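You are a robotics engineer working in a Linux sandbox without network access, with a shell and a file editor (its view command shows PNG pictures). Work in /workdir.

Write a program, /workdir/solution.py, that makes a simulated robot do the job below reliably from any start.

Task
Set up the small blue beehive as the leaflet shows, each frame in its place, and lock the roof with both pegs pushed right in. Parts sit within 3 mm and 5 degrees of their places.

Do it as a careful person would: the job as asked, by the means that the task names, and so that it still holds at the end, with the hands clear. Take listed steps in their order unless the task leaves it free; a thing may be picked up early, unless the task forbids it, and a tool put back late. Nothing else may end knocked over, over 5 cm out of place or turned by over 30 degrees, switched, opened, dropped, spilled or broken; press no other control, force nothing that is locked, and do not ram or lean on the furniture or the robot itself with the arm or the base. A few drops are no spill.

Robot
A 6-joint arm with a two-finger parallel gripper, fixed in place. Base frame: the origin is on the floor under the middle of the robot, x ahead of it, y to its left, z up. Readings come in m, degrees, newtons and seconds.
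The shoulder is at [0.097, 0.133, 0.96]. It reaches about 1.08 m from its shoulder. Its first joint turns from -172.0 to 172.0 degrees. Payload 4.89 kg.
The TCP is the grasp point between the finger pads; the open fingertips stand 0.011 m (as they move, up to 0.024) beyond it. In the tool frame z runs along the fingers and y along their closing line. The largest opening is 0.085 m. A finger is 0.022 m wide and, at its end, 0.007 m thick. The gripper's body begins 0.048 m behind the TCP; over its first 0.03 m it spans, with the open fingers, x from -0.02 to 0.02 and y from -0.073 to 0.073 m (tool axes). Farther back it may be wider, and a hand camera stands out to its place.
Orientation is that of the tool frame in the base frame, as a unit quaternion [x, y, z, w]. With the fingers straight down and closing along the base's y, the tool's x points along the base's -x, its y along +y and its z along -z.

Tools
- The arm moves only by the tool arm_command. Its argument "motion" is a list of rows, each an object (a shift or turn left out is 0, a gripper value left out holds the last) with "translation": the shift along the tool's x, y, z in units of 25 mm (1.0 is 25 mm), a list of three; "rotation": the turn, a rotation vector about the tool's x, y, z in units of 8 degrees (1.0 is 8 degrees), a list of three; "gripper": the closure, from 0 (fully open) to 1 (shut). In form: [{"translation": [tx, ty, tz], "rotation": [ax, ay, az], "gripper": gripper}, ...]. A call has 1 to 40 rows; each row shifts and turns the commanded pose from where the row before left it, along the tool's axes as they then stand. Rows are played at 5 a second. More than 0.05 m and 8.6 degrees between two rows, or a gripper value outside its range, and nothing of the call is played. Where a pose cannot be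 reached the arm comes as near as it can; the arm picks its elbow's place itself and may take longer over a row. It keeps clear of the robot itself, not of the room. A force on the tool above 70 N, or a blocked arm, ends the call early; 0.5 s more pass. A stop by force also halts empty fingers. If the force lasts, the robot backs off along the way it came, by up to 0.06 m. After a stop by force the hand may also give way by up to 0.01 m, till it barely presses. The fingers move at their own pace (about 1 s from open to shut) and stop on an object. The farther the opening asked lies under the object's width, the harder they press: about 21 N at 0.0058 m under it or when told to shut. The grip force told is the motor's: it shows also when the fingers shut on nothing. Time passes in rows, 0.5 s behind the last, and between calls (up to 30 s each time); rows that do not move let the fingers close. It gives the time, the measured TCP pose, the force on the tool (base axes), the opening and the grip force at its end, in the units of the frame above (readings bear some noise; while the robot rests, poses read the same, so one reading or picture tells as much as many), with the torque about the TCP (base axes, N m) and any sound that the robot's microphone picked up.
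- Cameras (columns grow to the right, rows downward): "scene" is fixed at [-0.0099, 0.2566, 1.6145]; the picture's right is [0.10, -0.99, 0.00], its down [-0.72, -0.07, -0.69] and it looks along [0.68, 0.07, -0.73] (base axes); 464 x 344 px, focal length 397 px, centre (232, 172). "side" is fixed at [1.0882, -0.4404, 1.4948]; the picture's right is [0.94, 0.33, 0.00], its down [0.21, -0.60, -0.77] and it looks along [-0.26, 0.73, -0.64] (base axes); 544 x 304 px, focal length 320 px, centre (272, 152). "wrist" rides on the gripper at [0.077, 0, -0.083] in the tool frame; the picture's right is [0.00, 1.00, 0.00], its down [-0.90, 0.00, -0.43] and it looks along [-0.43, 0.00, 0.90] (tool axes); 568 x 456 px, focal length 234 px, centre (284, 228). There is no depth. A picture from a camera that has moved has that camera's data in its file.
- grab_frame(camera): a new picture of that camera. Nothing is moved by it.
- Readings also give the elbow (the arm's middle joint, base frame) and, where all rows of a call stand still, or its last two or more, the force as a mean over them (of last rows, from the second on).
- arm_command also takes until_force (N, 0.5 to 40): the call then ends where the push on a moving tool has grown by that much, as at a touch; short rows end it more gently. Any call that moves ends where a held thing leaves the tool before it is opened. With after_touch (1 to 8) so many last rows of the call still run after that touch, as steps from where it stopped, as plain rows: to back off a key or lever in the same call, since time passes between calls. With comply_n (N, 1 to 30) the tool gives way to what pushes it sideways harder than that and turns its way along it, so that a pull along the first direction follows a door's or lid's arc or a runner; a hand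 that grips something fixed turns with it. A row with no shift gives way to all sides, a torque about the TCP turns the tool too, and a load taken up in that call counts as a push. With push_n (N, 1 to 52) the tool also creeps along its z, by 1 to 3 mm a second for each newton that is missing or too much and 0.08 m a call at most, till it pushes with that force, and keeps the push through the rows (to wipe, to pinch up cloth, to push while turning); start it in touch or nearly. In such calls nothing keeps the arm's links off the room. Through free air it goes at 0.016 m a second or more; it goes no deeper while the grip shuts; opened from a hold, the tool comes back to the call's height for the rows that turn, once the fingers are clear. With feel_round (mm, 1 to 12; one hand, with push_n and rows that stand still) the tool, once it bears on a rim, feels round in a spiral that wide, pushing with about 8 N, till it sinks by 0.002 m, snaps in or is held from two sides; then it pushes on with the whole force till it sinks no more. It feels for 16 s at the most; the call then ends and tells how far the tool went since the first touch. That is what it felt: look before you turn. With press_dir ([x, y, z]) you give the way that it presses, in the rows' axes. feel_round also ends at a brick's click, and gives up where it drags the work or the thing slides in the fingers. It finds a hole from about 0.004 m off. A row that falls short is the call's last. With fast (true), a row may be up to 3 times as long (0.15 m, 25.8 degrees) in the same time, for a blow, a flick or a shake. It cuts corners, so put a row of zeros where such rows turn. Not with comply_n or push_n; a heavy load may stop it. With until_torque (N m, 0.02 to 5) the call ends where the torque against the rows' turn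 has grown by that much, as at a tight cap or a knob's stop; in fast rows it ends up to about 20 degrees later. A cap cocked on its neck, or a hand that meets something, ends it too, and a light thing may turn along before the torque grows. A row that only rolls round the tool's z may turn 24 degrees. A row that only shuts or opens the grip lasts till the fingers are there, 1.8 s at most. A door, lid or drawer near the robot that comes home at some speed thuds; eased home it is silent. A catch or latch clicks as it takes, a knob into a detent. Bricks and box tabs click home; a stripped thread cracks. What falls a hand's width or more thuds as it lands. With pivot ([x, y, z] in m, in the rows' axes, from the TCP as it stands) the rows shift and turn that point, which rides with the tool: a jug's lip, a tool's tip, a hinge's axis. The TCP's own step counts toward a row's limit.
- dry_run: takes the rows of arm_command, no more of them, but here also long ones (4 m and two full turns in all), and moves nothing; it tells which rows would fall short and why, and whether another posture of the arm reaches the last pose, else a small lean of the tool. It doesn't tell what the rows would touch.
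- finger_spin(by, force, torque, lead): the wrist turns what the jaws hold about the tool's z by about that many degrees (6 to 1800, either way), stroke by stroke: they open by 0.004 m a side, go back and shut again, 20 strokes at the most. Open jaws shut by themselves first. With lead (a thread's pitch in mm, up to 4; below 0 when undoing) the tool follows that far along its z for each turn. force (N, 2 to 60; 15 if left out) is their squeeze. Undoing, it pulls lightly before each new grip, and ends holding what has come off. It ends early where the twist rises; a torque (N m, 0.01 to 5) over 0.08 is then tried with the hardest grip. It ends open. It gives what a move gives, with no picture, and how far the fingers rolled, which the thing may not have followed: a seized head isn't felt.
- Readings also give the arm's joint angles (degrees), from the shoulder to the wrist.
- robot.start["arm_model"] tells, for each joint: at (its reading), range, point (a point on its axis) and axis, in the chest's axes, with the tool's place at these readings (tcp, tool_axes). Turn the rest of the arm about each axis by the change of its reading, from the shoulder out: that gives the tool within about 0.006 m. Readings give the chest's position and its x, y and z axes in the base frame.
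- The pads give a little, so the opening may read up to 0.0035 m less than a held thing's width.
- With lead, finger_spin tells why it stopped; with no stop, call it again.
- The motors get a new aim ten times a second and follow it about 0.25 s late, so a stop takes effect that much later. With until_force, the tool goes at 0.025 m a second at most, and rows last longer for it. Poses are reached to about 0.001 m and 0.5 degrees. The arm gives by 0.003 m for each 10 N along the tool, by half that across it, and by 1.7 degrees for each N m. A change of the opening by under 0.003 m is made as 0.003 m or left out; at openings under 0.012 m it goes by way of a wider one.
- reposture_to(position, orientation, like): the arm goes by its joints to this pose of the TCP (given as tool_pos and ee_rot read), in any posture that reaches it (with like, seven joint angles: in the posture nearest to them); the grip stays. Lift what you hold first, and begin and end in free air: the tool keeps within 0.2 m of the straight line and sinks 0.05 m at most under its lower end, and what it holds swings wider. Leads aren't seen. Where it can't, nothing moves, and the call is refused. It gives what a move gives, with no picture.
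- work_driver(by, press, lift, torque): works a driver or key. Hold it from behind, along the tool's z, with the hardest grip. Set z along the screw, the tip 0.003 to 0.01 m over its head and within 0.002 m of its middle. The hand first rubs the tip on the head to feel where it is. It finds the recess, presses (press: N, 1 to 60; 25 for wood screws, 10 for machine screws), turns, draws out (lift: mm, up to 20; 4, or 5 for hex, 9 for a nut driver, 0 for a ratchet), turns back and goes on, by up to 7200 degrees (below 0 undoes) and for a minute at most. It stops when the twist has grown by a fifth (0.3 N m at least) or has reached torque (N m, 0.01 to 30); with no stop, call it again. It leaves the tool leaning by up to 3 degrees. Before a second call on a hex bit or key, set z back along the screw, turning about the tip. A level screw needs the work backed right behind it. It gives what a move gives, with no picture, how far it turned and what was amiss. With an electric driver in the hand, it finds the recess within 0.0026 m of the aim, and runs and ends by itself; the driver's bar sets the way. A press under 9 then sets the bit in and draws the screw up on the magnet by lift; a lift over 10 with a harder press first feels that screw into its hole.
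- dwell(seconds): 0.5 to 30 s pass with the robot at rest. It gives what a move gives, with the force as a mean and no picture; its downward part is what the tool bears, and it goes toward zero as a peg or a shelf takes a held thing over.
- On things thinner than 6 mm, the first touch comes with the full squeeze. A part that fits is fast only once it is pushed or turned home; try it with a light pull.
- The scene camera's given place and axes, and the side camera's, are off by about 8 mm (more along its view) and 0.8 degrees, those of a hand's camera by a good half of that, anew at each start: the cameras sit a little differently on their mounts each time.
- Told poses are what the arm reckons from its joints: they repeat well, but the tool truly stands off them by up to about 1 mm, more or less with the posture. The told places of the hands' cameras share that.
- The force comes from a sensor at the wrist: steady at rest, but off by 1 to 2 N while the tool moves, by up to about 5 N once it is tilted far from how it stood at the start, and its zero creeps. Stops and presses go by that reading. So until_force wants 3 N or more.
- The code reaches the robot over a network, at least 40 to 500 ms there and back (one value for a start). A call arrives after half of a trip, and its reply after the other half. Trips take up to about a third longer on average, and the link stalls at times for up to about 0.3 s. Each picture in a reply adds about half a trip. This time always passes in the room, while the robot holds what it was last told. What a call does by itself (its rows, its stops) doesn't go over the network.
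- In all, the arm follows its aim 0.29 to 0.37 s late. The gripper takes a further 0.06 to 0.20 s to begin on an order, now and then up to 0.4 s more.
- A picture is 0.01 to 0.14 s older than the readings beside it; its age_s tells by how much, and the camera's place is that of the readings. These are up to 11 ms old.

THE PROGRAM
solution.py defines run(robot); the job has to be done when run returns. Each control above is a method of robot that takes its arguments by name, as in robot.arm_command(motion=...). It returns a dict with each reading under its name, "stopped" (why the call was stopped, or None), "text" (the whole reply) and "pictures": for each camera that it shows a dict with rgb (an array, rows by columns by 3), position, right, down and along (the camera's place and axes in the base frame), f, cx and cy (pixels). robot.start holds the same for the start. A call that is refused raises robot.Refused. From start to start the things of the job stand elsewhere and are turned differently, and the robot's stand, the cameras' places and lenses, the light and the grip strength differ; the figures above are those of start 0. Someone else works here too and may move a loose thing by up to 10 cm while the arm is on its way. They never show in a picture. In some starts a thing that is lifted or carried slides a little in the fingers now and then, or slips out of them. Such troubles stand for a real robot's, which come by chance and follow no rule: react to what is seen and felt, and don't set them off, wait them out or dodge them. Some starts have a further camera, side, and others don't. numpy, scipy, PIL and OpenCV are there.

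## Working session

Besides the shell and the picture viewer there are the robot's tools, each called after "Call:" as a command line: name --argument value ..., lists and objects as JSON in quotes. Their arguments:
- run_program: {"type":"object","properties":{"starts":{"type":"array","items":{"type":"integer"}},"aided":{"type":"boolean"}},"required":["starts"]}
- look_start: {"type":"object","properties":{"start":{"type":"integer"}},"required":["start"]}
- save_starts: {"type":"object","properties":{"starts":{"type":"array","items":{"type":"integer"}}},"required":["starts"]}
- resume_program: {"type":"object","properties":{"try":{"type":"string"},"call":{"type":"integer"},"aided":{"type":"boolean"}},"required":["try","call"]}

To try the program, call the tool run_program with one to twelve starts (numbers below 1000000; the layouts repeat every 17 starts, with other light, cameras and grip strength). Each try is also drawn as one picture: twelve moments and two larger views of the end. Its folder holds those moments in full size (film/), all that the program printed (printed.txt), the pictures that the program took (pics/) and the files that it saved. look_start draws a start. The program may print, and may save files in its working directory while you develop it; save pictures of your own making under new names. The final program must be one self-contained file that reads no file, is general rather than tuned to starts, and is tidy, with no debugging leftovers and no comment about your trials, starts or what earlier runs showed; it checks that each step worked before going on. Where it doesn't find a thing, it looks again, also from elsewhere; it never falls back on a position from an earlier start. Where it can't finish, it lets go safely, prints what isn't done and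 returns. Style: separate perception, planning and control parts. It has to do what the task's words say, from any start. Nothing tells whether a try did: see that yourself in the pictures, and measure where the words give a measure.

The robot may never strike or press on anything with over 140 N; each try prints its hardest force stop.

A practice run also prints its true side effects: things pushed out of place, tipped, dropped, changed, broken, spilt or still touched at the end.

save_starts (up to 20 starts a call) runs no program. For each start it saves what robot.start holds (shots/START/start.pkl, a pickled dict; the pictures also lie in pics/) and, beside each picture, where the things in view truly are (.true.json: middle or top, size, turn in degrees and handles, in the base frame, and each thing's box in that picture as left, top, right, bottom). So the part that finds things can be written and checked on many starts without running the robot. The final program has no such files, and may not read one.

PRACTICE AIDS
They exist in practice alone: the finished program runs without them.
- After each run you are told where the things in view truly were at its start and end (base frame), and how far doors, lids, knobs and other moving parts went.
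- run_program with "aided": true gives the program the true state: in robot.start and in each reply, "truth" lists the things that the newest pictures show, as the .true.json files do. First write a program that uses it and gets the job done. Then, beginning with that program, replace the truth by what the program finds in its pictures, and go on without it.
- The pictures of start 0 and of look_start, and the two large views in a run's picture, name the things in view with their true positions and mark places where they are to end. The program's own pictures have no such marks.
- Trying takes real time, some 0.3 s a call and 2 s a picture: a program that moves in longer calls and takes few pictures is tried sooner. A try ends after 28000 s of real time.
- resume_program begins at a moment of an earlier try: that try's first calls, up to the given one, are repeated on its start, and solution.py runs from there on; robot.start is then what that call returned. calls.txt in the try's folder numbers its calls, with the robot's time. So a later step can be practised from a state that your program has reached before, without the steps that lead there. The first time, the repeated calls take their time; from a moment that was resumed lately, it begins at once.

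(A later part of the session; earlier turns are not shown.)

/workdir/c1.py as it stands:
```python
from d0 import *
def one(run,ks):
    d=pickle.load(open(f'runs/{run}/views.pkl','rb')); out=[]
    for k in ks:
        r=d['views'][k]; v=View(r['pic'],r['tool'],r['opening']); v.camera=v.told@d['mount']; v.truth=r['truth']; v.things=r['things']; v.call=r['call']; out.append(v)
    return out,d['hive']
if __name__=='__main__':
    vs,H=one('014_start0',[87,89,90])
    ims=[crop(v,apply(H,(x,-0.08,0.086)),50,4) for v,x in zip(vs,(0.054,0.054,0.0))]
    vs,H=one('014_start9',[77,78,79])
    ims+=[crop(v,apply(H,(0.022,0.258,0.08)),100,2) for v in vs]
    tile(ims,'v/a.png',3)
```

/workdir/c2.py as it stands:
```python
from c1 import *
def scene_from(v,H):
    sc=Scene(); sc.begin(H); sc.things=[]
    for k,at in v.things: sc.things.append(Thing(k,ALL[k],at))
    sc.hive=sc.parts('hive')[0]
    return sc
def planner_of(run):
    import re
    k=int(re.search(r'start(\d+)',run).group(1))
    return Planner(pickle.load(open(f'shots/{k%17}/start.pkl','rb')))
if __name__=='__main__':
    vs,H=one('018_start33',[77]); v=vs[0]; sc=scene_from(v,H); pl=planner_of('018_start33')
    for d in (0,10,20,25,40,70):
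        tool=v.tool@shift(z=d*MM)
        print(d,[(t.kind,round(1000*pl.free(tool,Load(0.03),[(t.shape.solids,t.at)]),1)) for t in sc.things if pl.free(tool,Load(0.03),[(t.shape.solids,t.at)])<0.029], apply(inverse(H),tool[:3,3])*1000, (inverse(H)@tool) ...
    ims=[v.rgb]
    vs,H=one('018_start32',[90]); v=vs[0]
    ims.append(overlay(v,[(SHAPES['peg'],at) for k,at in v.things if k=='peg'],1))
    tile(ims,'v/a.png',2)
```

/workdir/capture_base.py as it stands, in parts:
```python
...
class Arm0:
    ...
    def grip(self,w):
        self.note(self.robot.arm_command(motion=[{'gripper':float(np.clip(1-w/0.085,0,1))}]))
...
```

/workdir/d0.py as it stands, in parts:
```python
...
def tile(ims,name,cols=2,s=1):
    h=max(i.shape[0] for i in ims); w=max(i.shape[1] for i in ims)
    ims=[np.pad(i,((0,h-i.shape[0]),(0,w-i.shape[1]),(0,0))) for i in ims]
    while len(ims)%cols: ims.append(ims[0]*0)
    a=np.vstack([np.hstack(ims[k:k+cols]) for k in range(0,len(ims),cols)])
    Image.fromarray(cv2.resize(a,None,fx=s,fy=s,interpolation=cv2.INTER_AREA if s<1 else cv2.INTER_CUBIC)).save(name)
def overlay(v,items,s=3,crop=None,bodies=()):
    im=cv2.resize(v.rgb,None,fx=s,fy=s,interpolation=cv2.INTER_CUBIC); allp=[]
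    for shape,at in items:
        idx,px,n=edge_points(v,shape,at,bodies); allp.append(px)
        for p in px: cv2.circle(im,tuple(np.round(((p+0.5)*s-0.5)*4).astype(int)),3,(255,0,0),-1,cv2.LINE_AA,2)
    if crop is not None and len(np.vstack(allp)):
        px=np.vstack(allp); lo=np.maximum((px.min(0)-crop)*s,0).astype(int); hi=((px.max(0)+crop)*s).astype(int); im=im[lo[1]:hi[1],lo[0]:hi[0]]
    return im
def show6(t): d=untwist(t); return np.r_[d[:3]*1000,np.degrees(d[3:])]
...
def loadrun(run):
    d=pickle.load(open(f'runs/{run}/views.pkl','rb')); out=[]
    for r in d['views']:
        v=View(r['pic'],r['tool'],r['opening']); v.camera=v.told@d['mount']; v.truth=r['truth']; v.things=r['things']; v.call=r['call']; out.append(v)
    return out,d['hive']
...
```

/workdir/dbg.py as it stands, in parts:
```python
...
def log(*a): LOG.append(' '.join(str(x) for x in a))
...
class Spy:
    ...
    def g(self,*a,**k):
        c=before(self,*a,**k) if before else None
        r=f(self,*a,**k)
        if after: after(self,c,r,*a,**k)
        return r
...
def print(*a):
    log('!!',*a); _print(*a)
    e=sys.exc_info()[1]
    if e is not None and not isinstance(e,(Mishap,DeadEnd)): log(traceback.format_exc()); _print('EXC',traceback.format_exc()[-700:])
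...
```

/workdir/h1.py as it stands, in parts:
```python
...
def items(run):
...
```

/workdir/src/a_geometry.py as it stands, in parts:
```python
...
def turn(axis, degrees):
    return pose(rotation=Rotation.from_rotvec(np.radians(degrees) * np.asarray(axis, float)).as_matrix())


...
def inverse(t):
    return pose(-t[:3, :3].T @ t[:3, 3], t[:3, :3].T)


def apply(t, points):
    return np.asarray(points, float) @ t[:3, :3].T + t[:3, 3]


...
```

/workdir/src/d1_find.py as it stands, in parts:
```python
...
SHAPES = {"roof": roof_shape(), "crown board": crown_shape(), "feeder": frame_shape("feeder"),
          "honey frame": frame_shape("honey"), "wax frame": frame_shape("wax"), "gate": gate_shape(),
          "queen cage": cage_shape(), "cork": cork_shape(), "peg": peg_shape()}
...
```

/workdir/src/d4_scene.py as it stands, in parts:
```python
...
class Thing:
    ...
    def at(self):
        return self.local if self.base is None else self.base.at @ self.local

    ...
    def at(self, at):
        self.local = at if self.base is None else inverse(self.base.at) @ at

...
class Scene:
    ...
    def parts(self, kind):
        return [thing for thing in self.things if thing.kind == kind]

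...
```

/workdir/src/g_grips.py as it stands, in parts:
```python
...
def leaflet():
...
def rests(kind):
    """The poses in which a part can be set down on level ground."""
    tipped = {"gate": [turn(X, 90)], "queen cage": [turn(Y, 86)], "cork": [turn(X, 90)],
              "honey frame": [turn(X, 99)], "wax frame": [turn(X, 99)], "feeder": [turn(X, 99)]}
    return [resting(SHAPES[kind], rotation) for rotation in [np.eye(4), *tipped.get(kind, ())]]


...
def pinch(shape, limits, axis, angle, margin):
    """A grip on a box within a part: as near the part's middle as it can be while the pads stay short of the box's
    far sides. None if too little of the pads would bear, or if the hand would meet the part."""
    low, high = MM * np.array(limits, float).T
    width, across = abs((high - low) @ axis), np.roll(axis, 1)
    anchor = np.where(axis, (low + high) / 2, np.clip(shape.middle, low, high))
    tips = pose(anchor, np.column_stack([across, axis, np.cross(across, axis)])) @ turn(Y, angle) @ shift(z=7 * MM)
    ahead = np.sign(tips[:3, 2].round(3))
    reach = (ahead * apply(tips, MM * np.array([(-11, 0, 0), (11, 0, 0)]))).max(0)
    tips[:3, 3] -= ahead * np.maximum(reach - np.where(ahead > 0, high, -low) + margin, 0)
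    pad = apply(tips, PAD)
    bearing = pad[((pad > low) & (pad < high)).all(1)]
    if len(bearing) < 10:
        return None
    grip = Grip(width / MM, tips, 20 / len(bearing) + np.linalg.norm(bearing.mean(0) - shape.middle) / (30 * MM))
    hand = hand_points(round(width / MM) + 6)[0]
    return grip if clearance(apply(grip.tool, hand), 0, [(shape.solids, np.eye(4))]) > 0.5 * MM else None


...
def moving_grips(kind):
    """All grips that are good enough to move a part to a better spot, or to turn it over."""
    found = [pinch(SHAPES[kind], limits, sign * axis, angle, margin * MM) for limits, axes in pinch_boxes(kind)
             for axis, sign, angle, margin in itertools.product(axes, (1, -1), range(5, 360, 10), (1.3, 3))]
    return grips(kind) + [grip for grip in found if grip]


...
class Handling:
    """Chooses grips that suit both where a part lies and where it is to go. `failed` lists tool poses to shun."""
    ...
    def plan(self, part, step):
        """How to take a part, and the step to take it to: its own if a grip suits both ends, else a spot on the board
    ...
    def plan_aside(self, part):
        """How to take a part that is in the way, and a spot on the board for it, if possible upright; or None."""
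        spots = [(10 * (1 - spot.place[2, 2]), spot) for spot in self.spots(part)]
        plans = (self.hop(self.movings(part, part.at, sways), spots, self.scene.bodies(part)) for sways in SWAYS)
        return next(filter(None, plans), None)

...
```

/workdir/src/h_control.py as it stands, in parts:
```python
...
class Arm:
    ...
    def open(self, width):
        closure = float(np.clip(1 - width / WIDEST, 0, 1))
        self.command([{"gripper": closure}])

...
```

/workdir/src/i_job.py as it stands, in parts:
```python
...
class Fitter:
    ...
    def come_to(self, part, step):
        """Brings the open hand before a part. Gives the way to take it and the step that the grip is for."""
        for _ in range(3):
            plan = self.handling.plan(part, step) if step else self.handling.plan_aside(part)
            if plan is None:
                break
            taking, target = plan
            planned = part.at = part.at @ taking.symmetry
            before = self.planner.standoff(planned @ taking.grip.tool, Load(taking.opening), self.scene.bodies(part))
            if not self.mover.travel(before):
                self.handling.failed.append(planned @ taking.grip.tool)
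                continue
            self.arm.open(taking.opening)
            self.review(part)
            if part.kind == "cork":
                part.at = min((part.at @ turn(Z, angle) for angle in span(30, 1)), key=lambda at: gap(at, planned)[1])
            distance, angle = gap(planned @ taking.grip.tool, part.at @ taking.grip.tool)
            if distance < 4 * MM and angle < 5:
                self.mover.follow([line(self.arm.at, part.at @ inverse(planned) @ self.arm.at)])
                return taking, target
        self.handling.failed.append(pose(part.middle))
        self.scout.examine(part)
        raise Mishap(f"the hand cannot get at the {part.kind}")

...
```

```bash
cd /workdir && python - <<'E'
p='src/g_grips.py'; s=open(p).read()
s=s.replace('''    tipped = {"gate": [turn(X, 90)], "queen cage": [turn(Y, 86)], "cork": [turn(X, 90)],''','''    tipped = {"gate": [turn(X, 90), turn(Y, 90)], "queen cage": [turn(Y, 86)], "cork": [turn(X, 90)],''')
s=s.replace('''        """How to take a part that is in the way, and a spot on the board for it, if possible upright; or None."""''','''        """How to take a part that is badly placed, and any spot on the board for it, best upright; or None."""''')
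open(p,'w').write(s)
p='src/i_job.py'; s=open(p).read()
s=s.replace('''            plan = self.handling.plan(part, step) if step else self.handling.plan_aside(part)
''','''            plan = (step and self.handling.plan(part, step)) or self.handling.plan_aside(part)
''')
open(p,'w').write(s)
E
cat > q2.py <<'E'
from c2 import *
vs,H=loadrun('021_start61')
v=vs[-2]; sc=scene_from(v,H); pl=planner_of('021_start61'); h=Handling(pl,sc)
part=sc.parts('gate')[0]; step=leaflet()[0]
for i in range(5):
    t=time.time(); p=h.plan(part,step); a=p is None
    p=p or h.plan_aside(part)
    if not p: break
    print(a,p[1].name,show6(p[1].place),p[0].grip.width,time.time()-t)
    if p[1] is step: break
    part.at=sc.parts('board')[0].at@p[1].place
E
python q2.py; grep -n "queen cage" runs/021_start62/log.txt | head -30 | cut -c1-200; grep -n -A4 "plan queen" runs/021_start62/log.txt | grep shut
```

```text
False gate on the board [ -26. -110.   24.    0.   90.    0.] 0.052000000000000005 14.709177732467651
False gate on the board [   0. -110.    0.    0.    0.  135.] 0.008 4.261563539505005
False gate in its guides [  0. -72.  12.   0.   0.   0.] 0.048 0.08950448036193848
1:   found [('roof', '[292.1 72.1 0.6 0.1 0.0 -178.1]'), ('crown board', '[-284.8 -117.6 -0.5 -0.2 -0.0 -176.6]'), ('feeder', '[-275.0 29.4 97.0 0.0 -0.0 0.1]'), ('honey frame', '[-321.0 30.5 96.9 -0.
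282:== queen cage in the slot #464 t=1221
283:   plan queen cage on the board z1.0 cost 0.8 w30 open44 at [442.8 -175.0 -6.4 4.8 85.9 -5.1]
284:   track queen cage v[173] True d=[0.0 -1.1 0.6 -0.2 -0.0 0.0] 0.92/132
286:   track queen cage v[174] True d=[0.1 0.2 -0.3 -0.1 -0.0 0.0] 0.84/116
288:   refit queen cage v[175, 176, 177] True d=[0.4 -0.6 0.3 -0.7 -0.0 0.1] 0.88/452 0.87/452 0.71/456 0.71/456 0.87/452 0.87/452
289:!! queen cage in the slot: the grip on the queen cage failed
290:== queen cage in the slot #479 t=1272
291:   plan queen cage on the board z1.0 cost 1.7 w30 open44 at [443.3 -176.5 -6.8 4.0 85.9 -4.3]
292:   track queen cage v[178] True d=[-0.3 0.6 0.3 0.4 -0.0 -0.0] 0.88/128
294:   track queen cage v[179] True d=[0.5 0.1 -0.0 -0.1 -0.0 0.0] 0.85/126
296:   track queen cage v[180] True d=[0.1 -0.0 -0.2 -0.0 -0.0 0.0] 0.81/126
298:   refit queen cage v[181, 182, 183] True d=[-0.3 -0.1 -0.5 -0.7 -0.0 0.0] 0.92/452 0.93/452 0.66/481 0.66/481 0.93/452 0.93/452
299:!! queen cage in the slot: the grip on the queen cage failed
300:== queen cage in the slot #497 t=1328
301:   plan queen cage on the board z1.0 cost 2.4 w30 open44 at [442.9 -175.9 -6.9 3.7 85.9 -4.0]
302:   track queen cage v[184] True d=[-0.1 0.5 0.2 0.3 -0.0 -0.0] 0.94/101
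304:   track queen cage v[185] True d=[0.1 -0.0 -0.2 0.3 -0.0 -0.0] 0.96/101
306:   track queen cage v[186] True d=[0.1 -0.2 -0.3 0.0 -0.0 -0.0] 0.96/101
308:   refit queen cage v[187, 188, 189] True d=[0.1 0.3 0.0 -0.2 -0.0 0.0] 0.86/452 0.89/452 0.69/481 0.69/481 0.88/452 0.88/452
309:!! queen cage in the slot: the grip on the queen cage failed
310:== queen cage in the slot #514 t=1377
311:   plan queen cage on the board z1.0 cost 2.4 w36 open50 at [442.7 -175.4 -7.1 4.0 85.9 -4.3]
312:   track queen cage v[190] True d=[0.1 0.1 0.1 0.3 -0.0 -0.0] 0.87/132
314:   track queen cage v[191] True d=[-0.2 0.1 -0.1 0.0 -0.0 -0.0] 0.87/101
319:DROP queen cage row 10 of 43 w 0.0
320:!! queen cage in the slot: the queen cage slipped out
321:   recover held=queen cage holds=False part [ 445. -169.  125.]
322:   stray queen cage v[192, 193, 194, 195, 196] near [ 445. -169.] [ 554. -155.   -5.] tilt 86
323:   refit queen cage v[192, 193, 194, 195, 196, 197, 198, 199] True d=[0.2 0.1 -0.0 -0.2 -0.0 0.0] 0.84/1222 0.88/1194 0.56/1260 0.56/1260 0.88/1194 0.88/1194
287-   #471 shut 35.6
315-   #521 shut 36.0
```

```bash
cd /workdir && cat > q5.py <<'E'
from c2 import *
for k in SHAPES: print(k,len(moving_grips(k)),collections.Counter(round(g.width*1000) for g in moving_grips(k)))
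E
python q5.py; sed -i 's/\[(shape.solids, np.eye(4))\]) > 0.5 \* MM else None/[(shape.solids, np.eye(4))]) > 2 * MM else None/' src/g_grips.py; python q5.py; python g1.py | grep '>'; sed -n 100,215p runs/021_start55/log.txt | cut -c1-200
```

```text
roof 10 Counter({16: 10})
crown board 24 Counter({20: 24})
feeder 458 Counter({22: 386, 12: 72})
honey frame 496 Counter({22: 230, 18: 194, 12: 72})
wax frame 496 Counter({22: 230, 18: 194, 12: 72})
gate 355 Counter({8: 144, 48: 107, 52: 104})
queen cage 554 Counter({16: 150, 36: 144, 54: 144, 30: 116})
cork 298 Counter({28: 154, 23: 144})
peg 147 Counter({16: 147})
roof 10 Counter({16: 10})
crown board 24 Counter({20: 24})
feeder 378 Counter({22: 342, 12: 36})
honey frame 367 Counter({22: 175, 18: 152, 12: 40})
wax frame 367 Counter({22: 175, 18: 152, 12: 40})
gate 355 Counter({8: 144, 48: 107, 52: 104})
queen cage 526 Counter({16: 150, 36: 144, 54: 144, 30: 88})
cork 298 Counter({28: 154, 23: 144})
peg 147 Counter({16: 147})
 0 | gat 0.1 | hon 3.0 | hon 0.0 | wax 0.6 | wax 0.6 | fee 3.0 | cro 0.0 | cor 0.0 | que 0.7 >-87,z0.1 w30 3.7 | roo 0.6 | peg 0.1 | peg 1.7 4.5s
 1 | gat 0.1 | hon 3.0 | hon 0.0 | wax 0.6 | wax 0.6 | fee 3.0 | cro 0.0 | cor 0.0 | que 0.4 >-27,z0.1 w30 3.8 | roo 1.4 | peg 0.7 >61,z1.0 w16 0.1 | peg 0.8 10.2s
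 2 | gat 0.1 | hon 3.0 | hon 0.0 | wax 0.6 | wax 0.6 | fee 3.0 | cro 0.0 | cor 0.0 | que 0.0 | roo 0.9 | peg 0.7 >61,z1.0 w16 0.1 | peg 0.3 3.3s
 4 | gat 0.1 | hon 3.0 | hon 0.0 | wax 0.6 | wax 0.6 | fee 3.0 | cro 0.0 | cor 0.0 | que 0.6 | roo 1.1 | peg 0.7 >61,z1.0 w16 0.1 | peg 1.1 4.1s
 5 | gat 0.1 | hon 3.0 | hon 0.0 | wax 0.6 | wax 0.6 | fee 3.0 | cro 1.1 | cor 0.0 | que 0.0 | roo 1.5 | peg 2.0 >61,z1.0 w16 0.1 | peg 0.1 2.5s
 6 | gat 0.1 | hon 3.0 | hon 0.0 | wax 0.6 | wax 0.6 | fee 3.0 | cro 1.0 | cor 0.0 | que 0.0 | roo 0.4 | peg 0.7 >60,z1.0 w16 0.1 | peg 0.1 3.3s
 9 | gat 0.1 | hon 3.0 | hon 0.0 | wax 0.6 | wax 0.6 | fee 3.0 | cro 0.0 | cor 0.0 | que 0.1 | roo 1.5 | peg 2.7 | peg 0.7 >61,z1.0 w16 0.1 3.6s
10 | gat 0.1 | hon 3.0 | hon 0.0 | wax 0.6 | wax 0.6 | fee 3.0 | cro 0.0 | cor 0.0 | que 0.0 | roo 0.1 | peg 0.6 | peg 0.7 >61,z1.0 w16 0.2 3.2s
11 | gat 0.1 | hon 3.0 | hon 0.0 | wax 0.6 | wax 0.6 | fee 3.0 | cro 1.5 | cor 0.0 | que 1.0 >0,z1.0 w30 0.0 | roo 1.4 | peg 0.2 | peg 0.1 6.0s
16 | gat 0.1 | hon 3.0 | hon 0.0 | wax 0.6 | wax 0.6 | fee 3.0 | cro 0.0 | cor 0.0 | que 0.0 | roo 5.3 | peg 0.7 >60,z1.0 w16 0.1 | peg 0.1 3.4s
   track_placed honey frame v[41] True d=[0.5 -0.1 -0.3 -0.3 0.2 0.2] 0.90/154
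   let_go True off=[0.5 -0.1 -0.3 -0.3 0.2 0.2]
== wax frame in slot 2 #126 t=241
   plan wax frame in slot 2 z1.0 cost 0.8 w22 open36 at [-183.0 29.2 96.7 0.0 -0.0 0.2]
   track wax frame v[42] True d=[-0.1 0.2 0.1 -0.0 -0.0 0.3] 0.87/102
   #131 feel True left=[-0.6 -0.3 0.2 -0.2 0.2 0.1] F=[-0.4 -0.2  0.1] M=[ 0.04 -0.06  0.01]
   track wax frame v[43] True d=[-0.1 -0.2 0.0 -0.0 0.0 -0.3] 0.95/102
   #133 shut 22.0
   #134 feel True left=[-0.7 -0.1 0.0 0.0 0.0 0.0] F=[ 0.2  0.  -1.3] M=[0.   0.03 0.02]
   #135 stopped=None F=[-0.7 -0.2 -0.8] M=[ 0.02 -0.09  0.  ] w=0.028 {'heard': 'thud'}
   #136 shut 0.0
DROP wax frame row 11 of 19 w 0.0
!! wax frame in slot 2: the wax frame slipped out
   recover held=wax frame holds=False part [-97.  17. 187.]
   stray wax frame v[44, 45, 46, 47, 48] near [-97.  17.] [-133.   22.   41.] tilt 26
   refit wax frame v[44, 45, 46, 47, 48, 49, 50, 51] True d=[-0.1 -0.1 -0.1 0.0 -0.0 -0.0] 0.83/1231 0.87/1243 0.48/1084 0.48/1084 0.87/1243 0.87/1243
== wax frame in slot 2 #154 t=318
   plan wax frame in slot 2 z1.0 cost 0.9 w22 open36 at [-151.5 21.4 79.4 -0.5 -26.1 2.0]
   track wax frame v[52] True d=[0.0 -0.9 0.1 -0.1 0.0 -0.1] 0.98/105
   #159 feel True left=[0.0 0.7 0.9 0.2 0.1 0.1] F=[-1.6 -0.7 -0.7] M=[ 0.07 -0.2   0.1 ]
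   track wax frame v[53] True d=[0.2 -0.2 0.0 -0.1 0.0 -0.2] 0.96/104
   #161 shut 22.0
   #162 feel True left=[0.3 2.8 -2.7 -0.4 0.2 0.5] F=[ 4.4 -6.4 -3.4] M=[-0.1  -0.35  0.46]
!! wax frame in slot 2: there is no way for the wax frame
   recover held=wax frame holds=True part [-136.   23.   53.]
   track_held wax frame v54 SLID [0.1 3.4 -7.3 27.5 0.0 -0.2] d=[0.1 3.4 -7.3 27.5 0.0 -0.2] 0.16/93 0.34/87 0.22/87 0.20/91 0.75/73 0.72/72 0.65/62
   track_held wax frame v55 firm d=[0.1 -0.1 0.0 -0.0 -0.0 -0.0] 0.75/72 0.70/69 0.76/72 0.75/72 0.70/69 0.72/69 0.74/70
   #169 stopped=stopped in row 18: the force on the tool changed by as much as was asked; the commanded pose now lies on the row's line, as far along as the tool got F=[0.5 0.  0.7] M=[0.   0.02 0.03]
   #169 feel False left=[-4.3 -0.8 8.2 0.2 0.1 -0.1] F=[0.5 0.  0.7] M=[0.   0.02 0.03]
   track wax frame v[56] True d=[-1.2 0.7 0.1 -0.0 -0.0 -0.5] 0.89/94
   let_go False off=[-1.2 0.7 0.1 -0.0 -0.0 -0.5]
== wax frame in slot 2 #172 t=367
   track hive v[57, 58, 59] True d=[-0.2 0.3 -0.2 -0.0 -0.0 0.0] 0.80/1923
   plan wax frame in slot 2 z1.0 cost 0.8 w22 open36 at [0.2 -163.6 84.8 0.0 -0.1 -45.4]
   track wax frame v[60] True d=[-0.3 0.7 -0.0 -0.0 -0.0 -0.3] 0.94/109
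   #183 feel True left=[0.2 -0.6 -0.4 0.1 0.2 0.3] F=[-0.5  0.5  0.1] M=[-0.07 -0.09  0.02]
   track wax frame v[61] True d=[0.1 -0.4 -0.0 -0.0 -0.0 -0.1] 0.84/115
   #185 shut 22.0
   #186 feel True left=[0.7 -0.2 -0.9 0.0 0.0 0.0] F=[-0.2 -0.2 -1.4] M=[ 0.02 -0.04  0.01]
   track_held wax frame v62 SLID [-0.1 -0.1 4.4 0.9 -0.0 0.1] d=[-0.1 -0.1 4.4 0.9 -0.0 0.1] 0.75/91 0.85/97 0.88/86 0.88/86
   track hive v[62] True d=[-0.2 -0.4 0.0 -0.0 -0.0 0.1] 0.77/575
   track_held wax frame v63 firm d=[-0.0 -0.0 -0.0 -0.0 -0.0 -0.0] 0.79/86 0.85/98 0.81/86 0.85/97 0.86/98 0.86/98 0.86/98
   track hive v[63] True d=[0.1 -0.1 -0.1 -0.0 0.0 -0.0] 0.88/562
   track_held wax frame v64 firm d=[-0.0 0.1 0.0 -0.1 -0.0 -0.0] 0.83/86 0.89/89 0.91/89 0.81/86
   track hive v[64] True d=[0.3 -0.5 -0.2 0.0 0.0 -0.0] 0.87/493
   #194 stopped=stopped in row 6: the force on the tool changed by as much as was asked; the commanded pose now lies on the row's line, as far along as the tool got F=[-0.2  0.2  1.1] M=[ 0.01 -0.05  
   #194 feel False left=[0.8 0.1 14.8 0.3 0.2 -0.2] F=[-0.2  0.2  1.1] M=[ 0.01 -0.05  0.02]
   slide_in wax frame (0, 0, 0) FAILED
   track_held wax frame v65 SLID [-0.1 0.1 -2.4 -1.8 -0.0 -0.1] d=[-0.0 0.0 -2.5 -1.7 -0.0 -0.0] 0.73/86 0.92/86 0.92/86 0.79/86
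   track hive v[65] True d=[-0.2 0.1 0.1 0.0 -0.0 -0.0] 0.84/526
   track_held wax frame v66 firm d=[-0.0 0.0 0.1 0.0 -0.0 -0.0] 0.88/89 0.90/88 0.90/88 0.90/88
   track hive v[66] True d=[0.1 -0.0 -0.2 -0.0 0.0 -0.0] 0.86/615
   #200 stopped=stopped in row 7: the force on the tool changed by as much as was asked; the commanded pose now lies on the row's line, as far along as the tool got F=[-0.6  0.2  0.8] M=[-0.05 -0.13  
   #200 feel False left=[0.5 -0.1 12.8 0.2 0.1 -0.2] F=[-0.6  0.2  0.8] M=[-0.05 -0.13  0.  ]
   slide_in wax frame (0, 0, 0) FAILED
   track_held wax frame v67 firm d=[0.0 -0.0 -0.0 0.0 0.0 -0.0] 0.86/90 0.88/90 0.86/90 0.86/90
   track hive v[67] True d=[0.1 -0.0 0.0 0.0 0.0 0.0] 0.88/611
   #204 feel True left=[0.5 -0.5 0.4 0.2 0.0 -0.2] F=[-0.1 -0.1 -0.5] M=[ 0.02 -0.04  0.03]
   #206 trim left=[0.2 -0.3 0.1 0.3 -0.1 -0.2]
   track hive v[68] True d=[-0.4 0.3 0.3 -0.0 -0.0 -0.0] 0.83/656
   track_placed wax frame v[68] True d=[-0.3 -1.6 7.1 -4.0 0.3 -0.1] 0.67/97 1.00/98 1.00/98 0.94/94 0.94/94
   track hive v[68, 69, 70, 71] True d=[0.1 0.3 0.1 0.0 0.0 -0.0] 0.80/2591
   track_placed wax frame v[68, 69, 70, 71] True d=[0.4 1.8 -6.7 4.5 -0.5 0.5] 0.62/567 0.60/565 0.60/552 0.60/534 0.54/526
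   let_go True off=[0.1 -0.3 0.3 0.4 -0.2 0.4]
== wax frame in slot 3 #215 t=446
   plan wax frame in slot 3 z1.0 cost 0.6 w22 open36 at [-366.4 29.3 97.3 0.0 0.0 0.0]
   track wax frame v[72] True d=[-0.2 -0.4 -0.1 -0.0 -0.0 0.1] 0.94/109
   #220 feel True left=[0.7 0.2 -1.1 -0.0 0.2 -0.3] F=[0.1 0.4 0.1] M=[-0.05  0.    0.01]
   track wax frame v[73] True d=[0.0 -0.4 -0.1 -0.0 -0.0 0.0] 0.94/103
   #222 feel True left=[1.2 0.1 -0.8 -0.0 0.2 -0.3] F=[-0.2  0.2  0.2] M=[-0.02 -0.04  0.  ]
   track wax frame v[74] True d=[-0.1 0.1 -0.1 -0.0 -0.0 0.0] 0.94/102
   #224 shut 22.0
   #225 feel True left=[-0.2 -0.2 -0.5 0.0 0.0 0.0] F=[-0.1  0.5 -1.1] M=[-0.07 -0.03  0.  ]
   track_held wax frame v75 SLID [-0.0 -0.4 -2.4 0.7 0.0 -0.2] d=[-0.0 -0.4 -2.4 0.7 0.0 -0.2] 0.61/85 0.83/95 0.83/95 0.88/85
   track hive v[75] True d=[0.1 0.1 0.1 -0.0 -0.0 -0.1] 0.85/553
   track_held wax frame v76 firm d=[0.0 -0.0 -0.0 -0.0 -0.0 0.0] 0.79/85 0.85/95 0.84/96 0.81/97 0.84/96 0.85/96 0.85/96
   track hive v[76] True d=[-0.2 -0.2 0.1 -0.0 -0.0 0.1] 0.84/525
   track_held wax frame v77 SLID [0.0 -0.0 -2.0 -2.0 -0.0 0.1] d=[0.0 -0.0 -2.0 -2.0 -0.0 0.1] 0.80/86 0.91/85 0.91/85 0.91/85
   track hive v[77] True d=[0.3 -0.2 -0.5 0.0 0.0 0.0] 0.86/506
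   #233 stopped=stopped in row 8: the force on the tool changed by as much as was asked; the commanded pose now lies on the row's line, as far along as the tool got F=[-0.4  0.  -0.4] M=[-0.01 -0.05  
   #233 feel False left=[1.2 0.6 24.1 -0.2 0.4 0.3] F=[-0.4  0.  -0.4] M=[-0.01 -0.05  0.01]
   slide_in wax frame (0, 0, 0) FAILED
   track_held wax frame v78 firm d=[-0.0 -0.1 0.2 0.2 0.0 -0.0] 0.90/89 0.89/87 0.87/87 0.89/95
   track hive v[78] True d=[0.1 -0.1 -0.0 0.0 0.0 -0.0] 0.91/621
   #237 stopped=stopped in row 9: the force on the tool changed by as much as was asked; the commanded pose now lies on the row's line, as far along as the tool got F=[0.2 0.  0.7] M=[ 0.02 -0.09 -0.0
   #237 feel False left=[1.2 0.8 23.9 -0.1 0.2 -0.2] F=[0.2 0.  0.7] M=[ 0.02 -0.09 -0.02]
   slide_in wax frame (0, 0, 0) FAILED
   track_held wax frame v79 firm d=[-0.0 0.0 -0.0 0.0 -0.0 -0.0] 0.90/88 0.96/93 0.97/93 0.96/93
   track hive v[79] True d=[-0.0 -0.0 0.0 -0.0 -0.0 0.0] 0.88/619
   #241 stopped=stopped in row 7: the force on the tool changed by as much as was asked; the commanded pose now lies on the row's line, as far along as the tool got F=[-0.3 -0.4 -0.1] M=[ 0.07 -0.06  
   #241 feel False left=[1.9 0.7 24.1 0.1 0.2 -0.2] F=[-0.3 -0.4 -0.1] M=[ 0.07 -0.06  0.  ]
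   slide_in wax frame (1, 0, 0) FAILED
   track_held wax frame v80 firm d=[0.0 -0.0 -0.0 -0.0 0.0 0.0] 0.92/87 0.90/87 0.90/87 1.00/89
   track hive v[80] True d=[0.0 0.1 0.2 -0.0 -0.0 0.0] 0.89/619
   #245 stopped=stopped in row 8: the force on the tool changed by as much as was asked; the commanded pose now lies on the row's line, as far along as the tool got F=[-0.7 -0.5  0.2] M=[ 0.07 -0.13  
   #245 feel False left=[0.6 -0.3 23.7 0.1 0.2 -0.2] F=[-0.7 -0.5  0.2] M=[ 0.07 -0.13  0.  ]
   slide_in wax frame (-1, 0, 0) FAILED
   track_held wax frame v81 firm d=[0.0 -0.0 -0.1 -0.1 -0.0 0.0] 0.85/87 0.96/93 0.98/93 0.97/93
   track hive v[81] True d=[0.0 0.3 -0.4 0.0 0.0 -0.0] 0.89/610
   #249 stopped=stopped in row 8: the force on the tool changed by as much as was asked; the commanded pose now lies on the row's line, as far along as the tool got F=[-0.6  0.   0.4] M=[ 0.   -0.12 -
   #249 feel False left=[1.3 -0.0 23.9 0.1 0.1 -0.2] F=[-0.6  0.   0.4] M=[ 0.   -0.12 -0.01]
   slide_in wax frame (0, 1, 0) FAILED
   track_held wax frame v82 SLID [0.0 -0.4 1.3 0.2 -0.1 -0.0] d=[0.0 -0.3 1.3 -0.0 -0.1 -0.1] 0.85/95 0.96/93 0.97/93 0.97/93
   track hive v[82] True d=[0.0 -0.2 0.0 -0.0 -0.0 0.0] 0.89/621
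   #253 stopped=stopped in row 7: the force on the tool changed by as much as was asked; the commanded pose now lies on the row's line, as far along as the tool got F=[-0.3 -0.1  0.1] M=[ 0.04 -0.1   
   #253 feel False left=[1.6 -0.1 18.0 -0.0 0.1 -0.3] F=[-0.3 -0.1  0.1] M=[ 0.04 -0.1   0.  ]
   slide_in wax frame (0, -1, 0) FAILED
   track_held wax frame v83 firm d=[-0.0 0.0 -0.0 0.1 -0.0 0.0] 0.96/89
   track hive v[83] True d=[-0.2 -0.3 0.3 0.0 0.0 -0.0] 0.91/623
   #257 stopped=stopped in row 7: the force on the tool changed by as much as was asked; the commanded pose now lies on the row's line, as far along as the tool got F=[-0.6 -0.2  0.3] M=[ 0.03 -0.14 -
   #257 feel False left=[0.9 -0.1 17.7 -0.0 0.3 0.0] F=[-0.6 -0.2  0.3] M=[ 0.03 -0.14 -0.01]
   slide_in wax frame (0, 0, 1) FAILED
   track_held wax frame v84 firm d=[0.0 0.0 0.1 0.1 0.0 -0.0] 0.88/89 0.85/89 0.98/91 0.95/93
   track hive v[84] True d=[0.1 -0.0 0.1 0.0 0.0 -0.0] 0.90/624
   #261 stopped=stopped in row 8: the force on the tool changed by as much as was asked; the commanded pose now lies on the row's line, as far along as the tool got F=[-0.3  0.6  0.1] M=[-0.11 -0.07  
   #261 feel False left=[1.0 -0.1 17.9 0.0 -0.1 -0.2] F=[-0.3  0.6  0.1] M=[-0.11 -0.07  0.  ]
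```

```bash
cd /workdir && cat > q6.py <<'E'
from c2 import *
vs,H=loadrun('021_start55')
for i in (42,57,64,66,67,68,69,71,76,77,78,80,84):
    v=vs[i]
    print(i,[(o['name'][:8],(apply(inverse(H),o['centre'])*1000).round(1).tolist(),o['yaw'],o.get('tilt')) for o in v.truth if ('wax' in o['name'] and np.linalg.norm(apply(inverse(H),o['centre'])[:2])<0.08) or 'body' in o['name']],
      '\n    ',[(k,(apply(inverse(H)@at,(0,0,-0.0425) if k!='hive' else (0,-0.0165,0.058))*1000).round(1).tolist(),show6(inverse(H)@at)[3:].round(1).tolist()) for k,at in vs[i+1].things if (k=='wax frame' and np.linalg.norm(apply(inverse(H),at[:3,3])[:2])<0.08) or k=='hive'])
tile([overlay(vs[i],[(ALL[k],at) for k,at in vs[i+1].things if k=='wax frame'],1) for i in (66,68,69,70,71,78)],'v/a.png',3)
E
python q6.py
```

```text
42 [('hive bod', [0.0, -13.7, 58.4], -45.0, 0)] 
     [('hive', [-0.3, -13.1, 57.7], [0.0, -0.0, -0.5])]
57 [('hive bod', [0.0, -13.7, 58.4], -45.0, 0)] 
     [('hive', [-0.3, -13.1, 57.7], [0.0, -0.0, -0.5])]
64 [('pale wax', [-36.1, 5.3, 90.4], -46.0, 1), ('hive bod', [0.0, -13.7, 58.4], -45.0, 0)] 
     [('hive', [-0.3, -13.8, 57.2], [0.0, -0.0, -0.4]), ('wax frame', [-36.6, 3.2, 92.6], [0.1, 0.2, -0.5])]
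66 [('pale wax', [-36.8, 4.6, 91.4], -46.0, 1), ('hive bod', [0.0, -13.7, 58.4], -45.0, 0)] 
     [('hive', [-0.4, -13.7, 57.1], [0.0, -0.0, -0.4]), ('wax frame', [-36.7, 3.5, 92.4], [0.0, 0.3, -0.6])]
67 [('pale wax', [-36.8, 4.6, 91.4], -46.0, 1), ('hive bod', [0.0, -13.7, 58.4], -45.0, 0)] 
     [('hive', [-0.3, -13.8, 57.1], [0.0, -0.0, -0.4]), ('wax frame', [-36.2, 3.0, 66.6], [0.0, -0.0, -0.4])]
68 [('pale wax', [-36.1, 3.9, 67.4], -45.0, 0), ('hive bod', [0.0, -13.7, 58.4], -45.0, 0)] 
     [('hive', [-0.7, -13.4, 57.4], [0.0, -0.0, -0.4]), ('wax frame', [-37.2, -1.3, 74.2], [-4.0, 0.3, -0.5])]
69 [('pale wax', [-36.1, 3.9, 67.4], -45.0, 0), ('hive bod', [0.0, -13.7, 58.4], -45.0, 0)] 
     [('hive', [-0.7, -13.4, 57.4], [0.0, -0.0, -0.4]), ('wax frame', [-37.2, -1.3, 74.2], [-4.0, 0.3, -0.5])]
71 [('pale wax', [-36.1, 3.9, 67.4], -45.0, 0), ('hive bod', [0.0, -13.7, 58.4], -45.0, 0)] 
     [('hive', [-0.5, -13.1, 57.5], [0.0, 0.0, -0.4]), ('wax frame', [-36.2, 3.6, 67.3], [0.5, -0.1, -0.1])]
76 [('pale wax', [-36.1, 3.9, 67.4], -45.0, 0), ('pale wax', [-0.1, 3.3, 167.4], -45.0, 1), ('hive bod', [0.0, -13.7, 58.4], -45.0, 0)] 
     [('hive', [-0.7, -13.3, 57.7], [-0.0, -0.0, -0.4]), ('wax frame', [-0.2, 3.8, 93.2], [-0.1, -0.1, -0.3]), ('wax frame', [-36.4, 3.5, 67.5], [0.4, -0.2, -0.1])]
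77 [('pale wax', [-36.1, 3.9, 67.4], -45.0, 0), ('pale wax', [-0.0, 3.3, 90.4], -45.0, 1), ('hive bod', [0.0, -13.7, 58.4], -45.0, 0)] 
     [('hive', [-0.4, -13.5, 57.2], [0.0, -0.0, -0.4]), ('wax frame', [0.4, 3.4, 92.9], [-0.0, 0.0, -0.6]), ('wax frame', [-36.1, 3.2, 67.0], [0.5, -0.2, -0.0])]
78 [('pale wax', [-36.1, 3.9, 67.4], -45.0, 0), ('pale wax', [0.7, 5.4, 92.4], -46.0, 2), ('hive bod', [0.0, -13.7, 58.4], -45.0, 0)] 
     [('hive', [-0.4, -13.7, 57.2], [0.0, -0.0, -0.4]), ('wax frame', [0.3, 3.3, 92.7], [0.2, 0.0, -0.6]), ('wax frame', [-36.0, 3.1, 67.0], [0.5, -0.2, -0.1])]
80 [('pale wax', [-36.1, 3.9, 67.4], -45.0, 0), ('pale wax', [0.7, 5.4, 91.4], -46.0, 2), ('hive bod', [0.0, -13.7, 58.4], -45.0, 0)] 
     [('hive', [-0.4, -13.6, 57.5], [0.0, -0.0, -0.4]), ('wax frame', [0.2, 3.3, 92.5], [0.2, 0.0, -0.6]), ('wax frame', [-36.0, 3.2, 67.2], [0.5, -0.2, -0.0])]
84 [('pale wax', [-36.1, 3.9, 67.4], -45.0, 0), ('pale wax', [-0.1, 6.1, 90.4], -46.0, 2), ('hive bod', [0.0, -13.7, 58.4], -45.0, 0)] 
     [('hive', [-0.5, -13.8, 57.4], [0.0, -0.0, -0.4]), ('wax frame', [-0.4, 3.6, 92.7], [-0.1, 0.1, -0.5]), ('wax frame', [-36.1, 3.0, 67.2], [0.5, -0.2, -0.1])]
```

View /workdir/v/a.png

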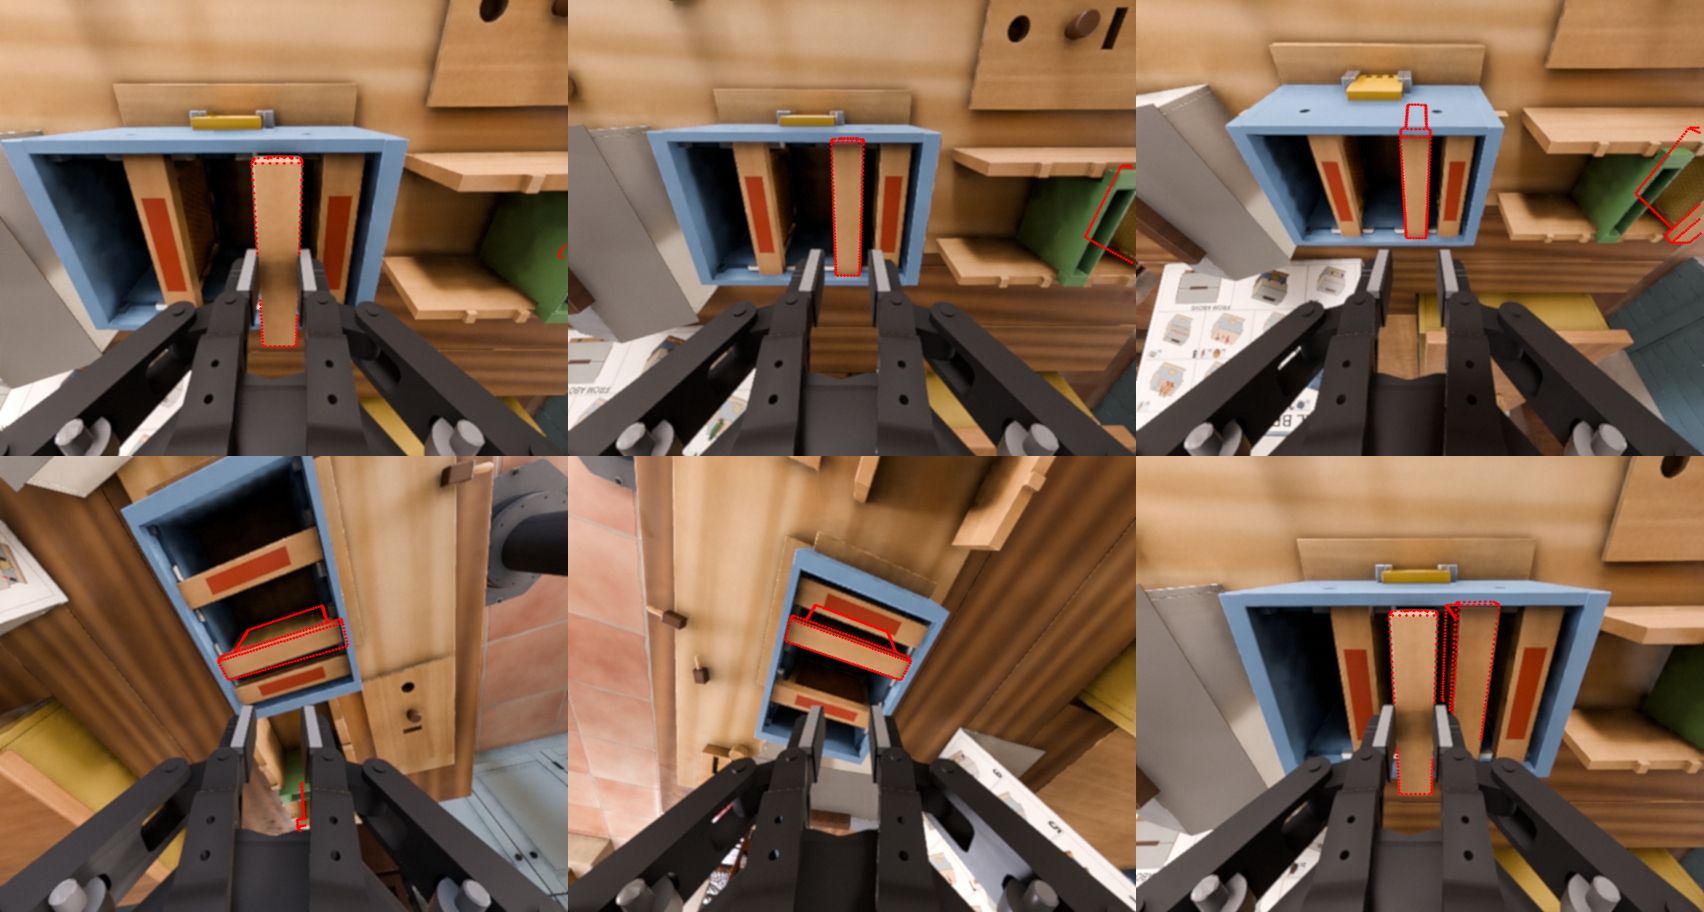

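```bash
cd /workdir && cat > q7.py <<'E'
import glob,re,collections,sys
import numpy as np
C=collections.defaultdict(collections.Counter); lefts=collections.defaultdict(list)
for f in sorted(sum((glob.glob(f'runs/{r}_*/log.txt') for r in sys.argv[1:]),[])):
    t=open(f).read()
    for blk in t.split('== ')[1:]:
        name=blk.split(' in ')[0].split(' on ')[0].split(' #')[0]
        if 'let_go' not in blk and 'does not go in' not in blk: continue
        n=blk.count('FAILED'); C[name][n]+=1
        if n>=3: print(f[5:16],name,n,[re.findall(r'left=\[(\S+) (\S+) (\S+)',l)[0] for l in blk.split('\n') if 'feel False' in l][:n])
for k,c in C.items(): print(k,sorted(c.items()))
E
python q7.py 017 018 019 020 021 | cut -c1-330
```

```text
017_start27 feeder 10 [('1.2', '-0.1', '3.2'), ('1.0', '-0.2', '3.1'), ('1.0', '-0.0', '3.5'), ('1.2', '0.6', '3.1'), ('0.6', '0.1', '2.8'), ('0.6', '0.6', '2.6'), ('0.8', '0.0', '3.3'), ('0.6', '-0.1', '2.5'), ('1.0', '-0.1', '2.8'), ('0.8', '0.2', '3.1')]
017_start27 feeder 8 [('0.2', '-0.3', '4.3'), ('-0.4', '-0.6', '3.9'), ('-0.4', '-0.0', '5.0'), ('-0.1', '-0.0', '4.6'), ('-0.3', '0.0', '4.1'), ('0.4', '0.1', '4.2'), ('0.6', '0.0', '4.5'), ('0.9', '0.1', '4.4')]
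018_start26 wax frame 5 [('0.4', '11.0', '19.3'), ('0.3', '10.7', '19.8'), ('-0.0', '7.9', '14.7'), ('0.1', '10.9', '19.2'), ('-0.7', '9.0', '15.5')]
019_start41 gate 10 [('10.6', '-0.5', '27.7'), ('10.9', '-0.5', '27.3'), ('11.6', '-0.7', '27.2'), ('12.8', '-0.1', '34.6'), ('11.1', '-0.4', '27.4'), ('11.4', '-0.3', '27.6'), ('10.9', '-0.8', '27.5'), ('12.0', '-0.1', '27.2'), ('12.3', '-0.1', '26.8'), ('13.2', '-0.0', '36.8')]
019_start44 left peg 10 [('1.3', '0.2', '22.6'), ('1.3', '0.0', '22.7'), ('1.4', '0.0', '22.7'), ('2.1', '-0.1', '22.8'), ('2.3', '-0.3', '22.7'), ('1.9', '0.2', '22.6'), ('2.1', '0.0', '22.8'), ('2.6', '-0.0', '22.5'), ('2.4', '0.2', '22.5'), ('2.1', '0.1', '22.6')]
019_start44 left peg 10 [('6.1', '0.5', '21.8'), ('6.0', '0.7', '21.8'), ('6.2', '0.7', '21.9'), ('5.5', '0.2', '22.1'), ('5.9', '-0.2', '22.2'), ('5.9', '0.2', '22.0'), ('5.8', '0.1', '22.1'), ('5.3', '0.3', '22.1'), ('5.3', '-0.2', '22.0'), ('5.1', '0.1', '22.2')]
019_start44 left peg 10 [('8.6', '-0.4', '20.9'), ('9.1', '-0.4', '20.7'), ('9.0', '0.2', '21.0'), ('9.4', '0.2', '20.8'), ('9.6', '-0.0', '20.5'), ('9.5', '0.4', '20.3'), ('9.3', '-0.3', '20.8'), ('9.2', '0.0', '20.7'), ('9.9', '0.6', '20.6'), ('9.4', '-0.0', '20.4')]
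019_start44 left peg 10 [('9.1', '0.8', '13.1'), ('9.1', '0.8', '13.0'), ('9.6', '0.5', '12.9'), ('9.7', '0.3', '12.7'), ('9.8', '0.6', '12.3'), ('10.1', '0.9', '12.3'), ('9.1', '-0.2', '12.8'), ('9.1', '0.0', '12.9'), ('8.9', '0.2', '12.9'), ('9.5', '-0.1', '12.5')]
019_start44 left peg 10 [('-9.7', '-0.1', '20.5'), ('-7.3', '-0.5', '15.5'), ('-7.1', '-0.7', '15.8'), ('-7.0', '0.1', '15.7'), ('-6.4', '-0.2', '16.0'), ('-7.3', '-0.7', '15.5'), ('-7.1', '-0.6', '15.5'), ('-7.0', '-0.4', '15.8'), ('-7.0', '-0.1', '15.4'), ('-7.0', '0.3', '15.7')]
019_start44 left peg 10 [('-10.8', '0.5', '19.9'), ('-8.4', '0.3', '15.3'), ('-7.5', '0.1', '15.9'), ('-7.9', '-0.3', '15.7'), ('-8.0', '0.2', '15.5'), ('-7.4', '-0.1', '15.9'), ('-7.5', '0.0', '15.5'), ('-7.4', '0.2', '15.7'), ('-7.7', '0.1', '15.9'), ('-7.8', '-0.3', '15.8')]
019_start46 wax frame 4 [('1.0', '-0.3', '17.6'), ('0.8', '-0.0', '17.3'), ('0.0', '-0.1', '16.9'), ('-0.0', '-0.2', '15.3')]
020_start53 crown board 4 [('0.4', '0.6', '11.5'), ('0.5', '0.7', '11.3'), ('-0.1', '0.7', '9.4'), ('-0.2', '0.1', '9.2')]
020_start53 queen cage 4 [('0.2', '0.3', '45.1'), ('1.1', '0.7', '45.1'), ('1.4', '0.6', '25.8'), ('1.9', '1.1', '46.1')]
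020_start58 honey frame 4 [('0.0', '-0.1', '8.3'), ('-0.1', '-0.5', '8.3'), ('-0.1', '-0.3', '8.4'), ('-0.0', '-0.1', '26.1')]
020_start61 honey frame 4 [('-1.3', '-0.8', '23.8'), ('-0.8', '-0.1', '23.8'), ('0.1', '-0.4', '23.7'), ('0.6', '-0.2', '23.8')]
021_start53 queen cage 10 [('-26.2', '0.1', '26.5'), ('-26.7', '-0.0', '26.8'), ('-27.2', '0.3', '26.8'), ('-21.9', '-0.1', '21.7'), ('-27.6', '-0.2', '26.5'), ('-27.5', '-0.2', '25.4'), ('-28.4', '0.2', '23.9'), ('-30.2', '2.7', '29.9'), ('-30.3', '2.5', '30.1'), ('-23.9', '2.8', '29.6')]
021_start55 gate 8 [('14.6', '0.9', '38.1'), ('14.1', '-0.3', '38.5'), ('6.9', '-0.7', '15.9'), ('13.7', '-0.0', '38.6'), ('13.9', '0.1', '37.7'), ('14.3', '0.1', '38.9'), ('9.8', '0.1', '26.4'), ('13.3', '-0.2', '37.1')]
021_start55 wax frame 10 [('1.2', '0.6', '24.1'), ('1.2', '0.8', '23.9'), ('1.9', '0.7', '24.1'), ('0.6', '-0.3', '23.7'), ('1.3', '-0.0', '23.9'), ('1.6', '-0.1', '18.0'), ('0.9', '-0.1', '17.7'), ('1.0', '-0.1', '17.9'), ('0.8', '0.5', '4.3'), ('0.8', '-0.1', '18.3')]
021_start55 feeder 10 [('0.5', '0.6', '7.0'), ('1.4', '0.8', '7.0'), ('1.4', '0.2', '7.1'), ('0.3', '0.1', '6.9'), ('1.3', '0.3', '6.6'), ('1.3', '0.0', '7.3'), ('0.4', '0.3', '7.2'), ('0.3', '0.4', '6.9'), ('0.6', '-0.4', '10.2'), ('1.0', '-0.0', '6.8')]
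021_start58 wax frame 3 [('-0.7', '-0.2', '14.4'), ('-0.7', '-0.2', '15.5'), ('-0.9', '-0.1', '15.1')]
021_start62 crown board 3 [('0.5', '-0.3', '9.2'), ('0.5', '-0.1', '9.2'), ('0.6', '0.4', '8.6')]
021_start62 cork 3 [('-0.6', '-0.3', '14.6'), ('-0.6', '0.5', '14.7'), ('-0.4', '-0.5', '14.5')]
gate [(0, 46), (2, 1), (8, 1), (10, 1)]
honey frame [(0, 80), (1, 4), (2, 10), (4, 2)]
wax frame [(0, 72), (1, 6), (2, 14), (3, 1), (4, 1), (5, 1), (10, 1)]
feeder [(0, 34), (1, 2), (2, 1), (8, 1), (10, 2)]
crown board [(0, 26), (1, 7), (2, 2), (3, 1), (4, 1)]
cork [(0, 40), (1, 1), (3, 1)]
queen cage [(0, 36), (1, 3), (2, 1), (4, 1), (10, 1)]
roof [(0, 30), (1, 1)]
left peg [(0, 39), (1, 1), (10, 6)]
right peg [(0, 31), (2, 1)]
```

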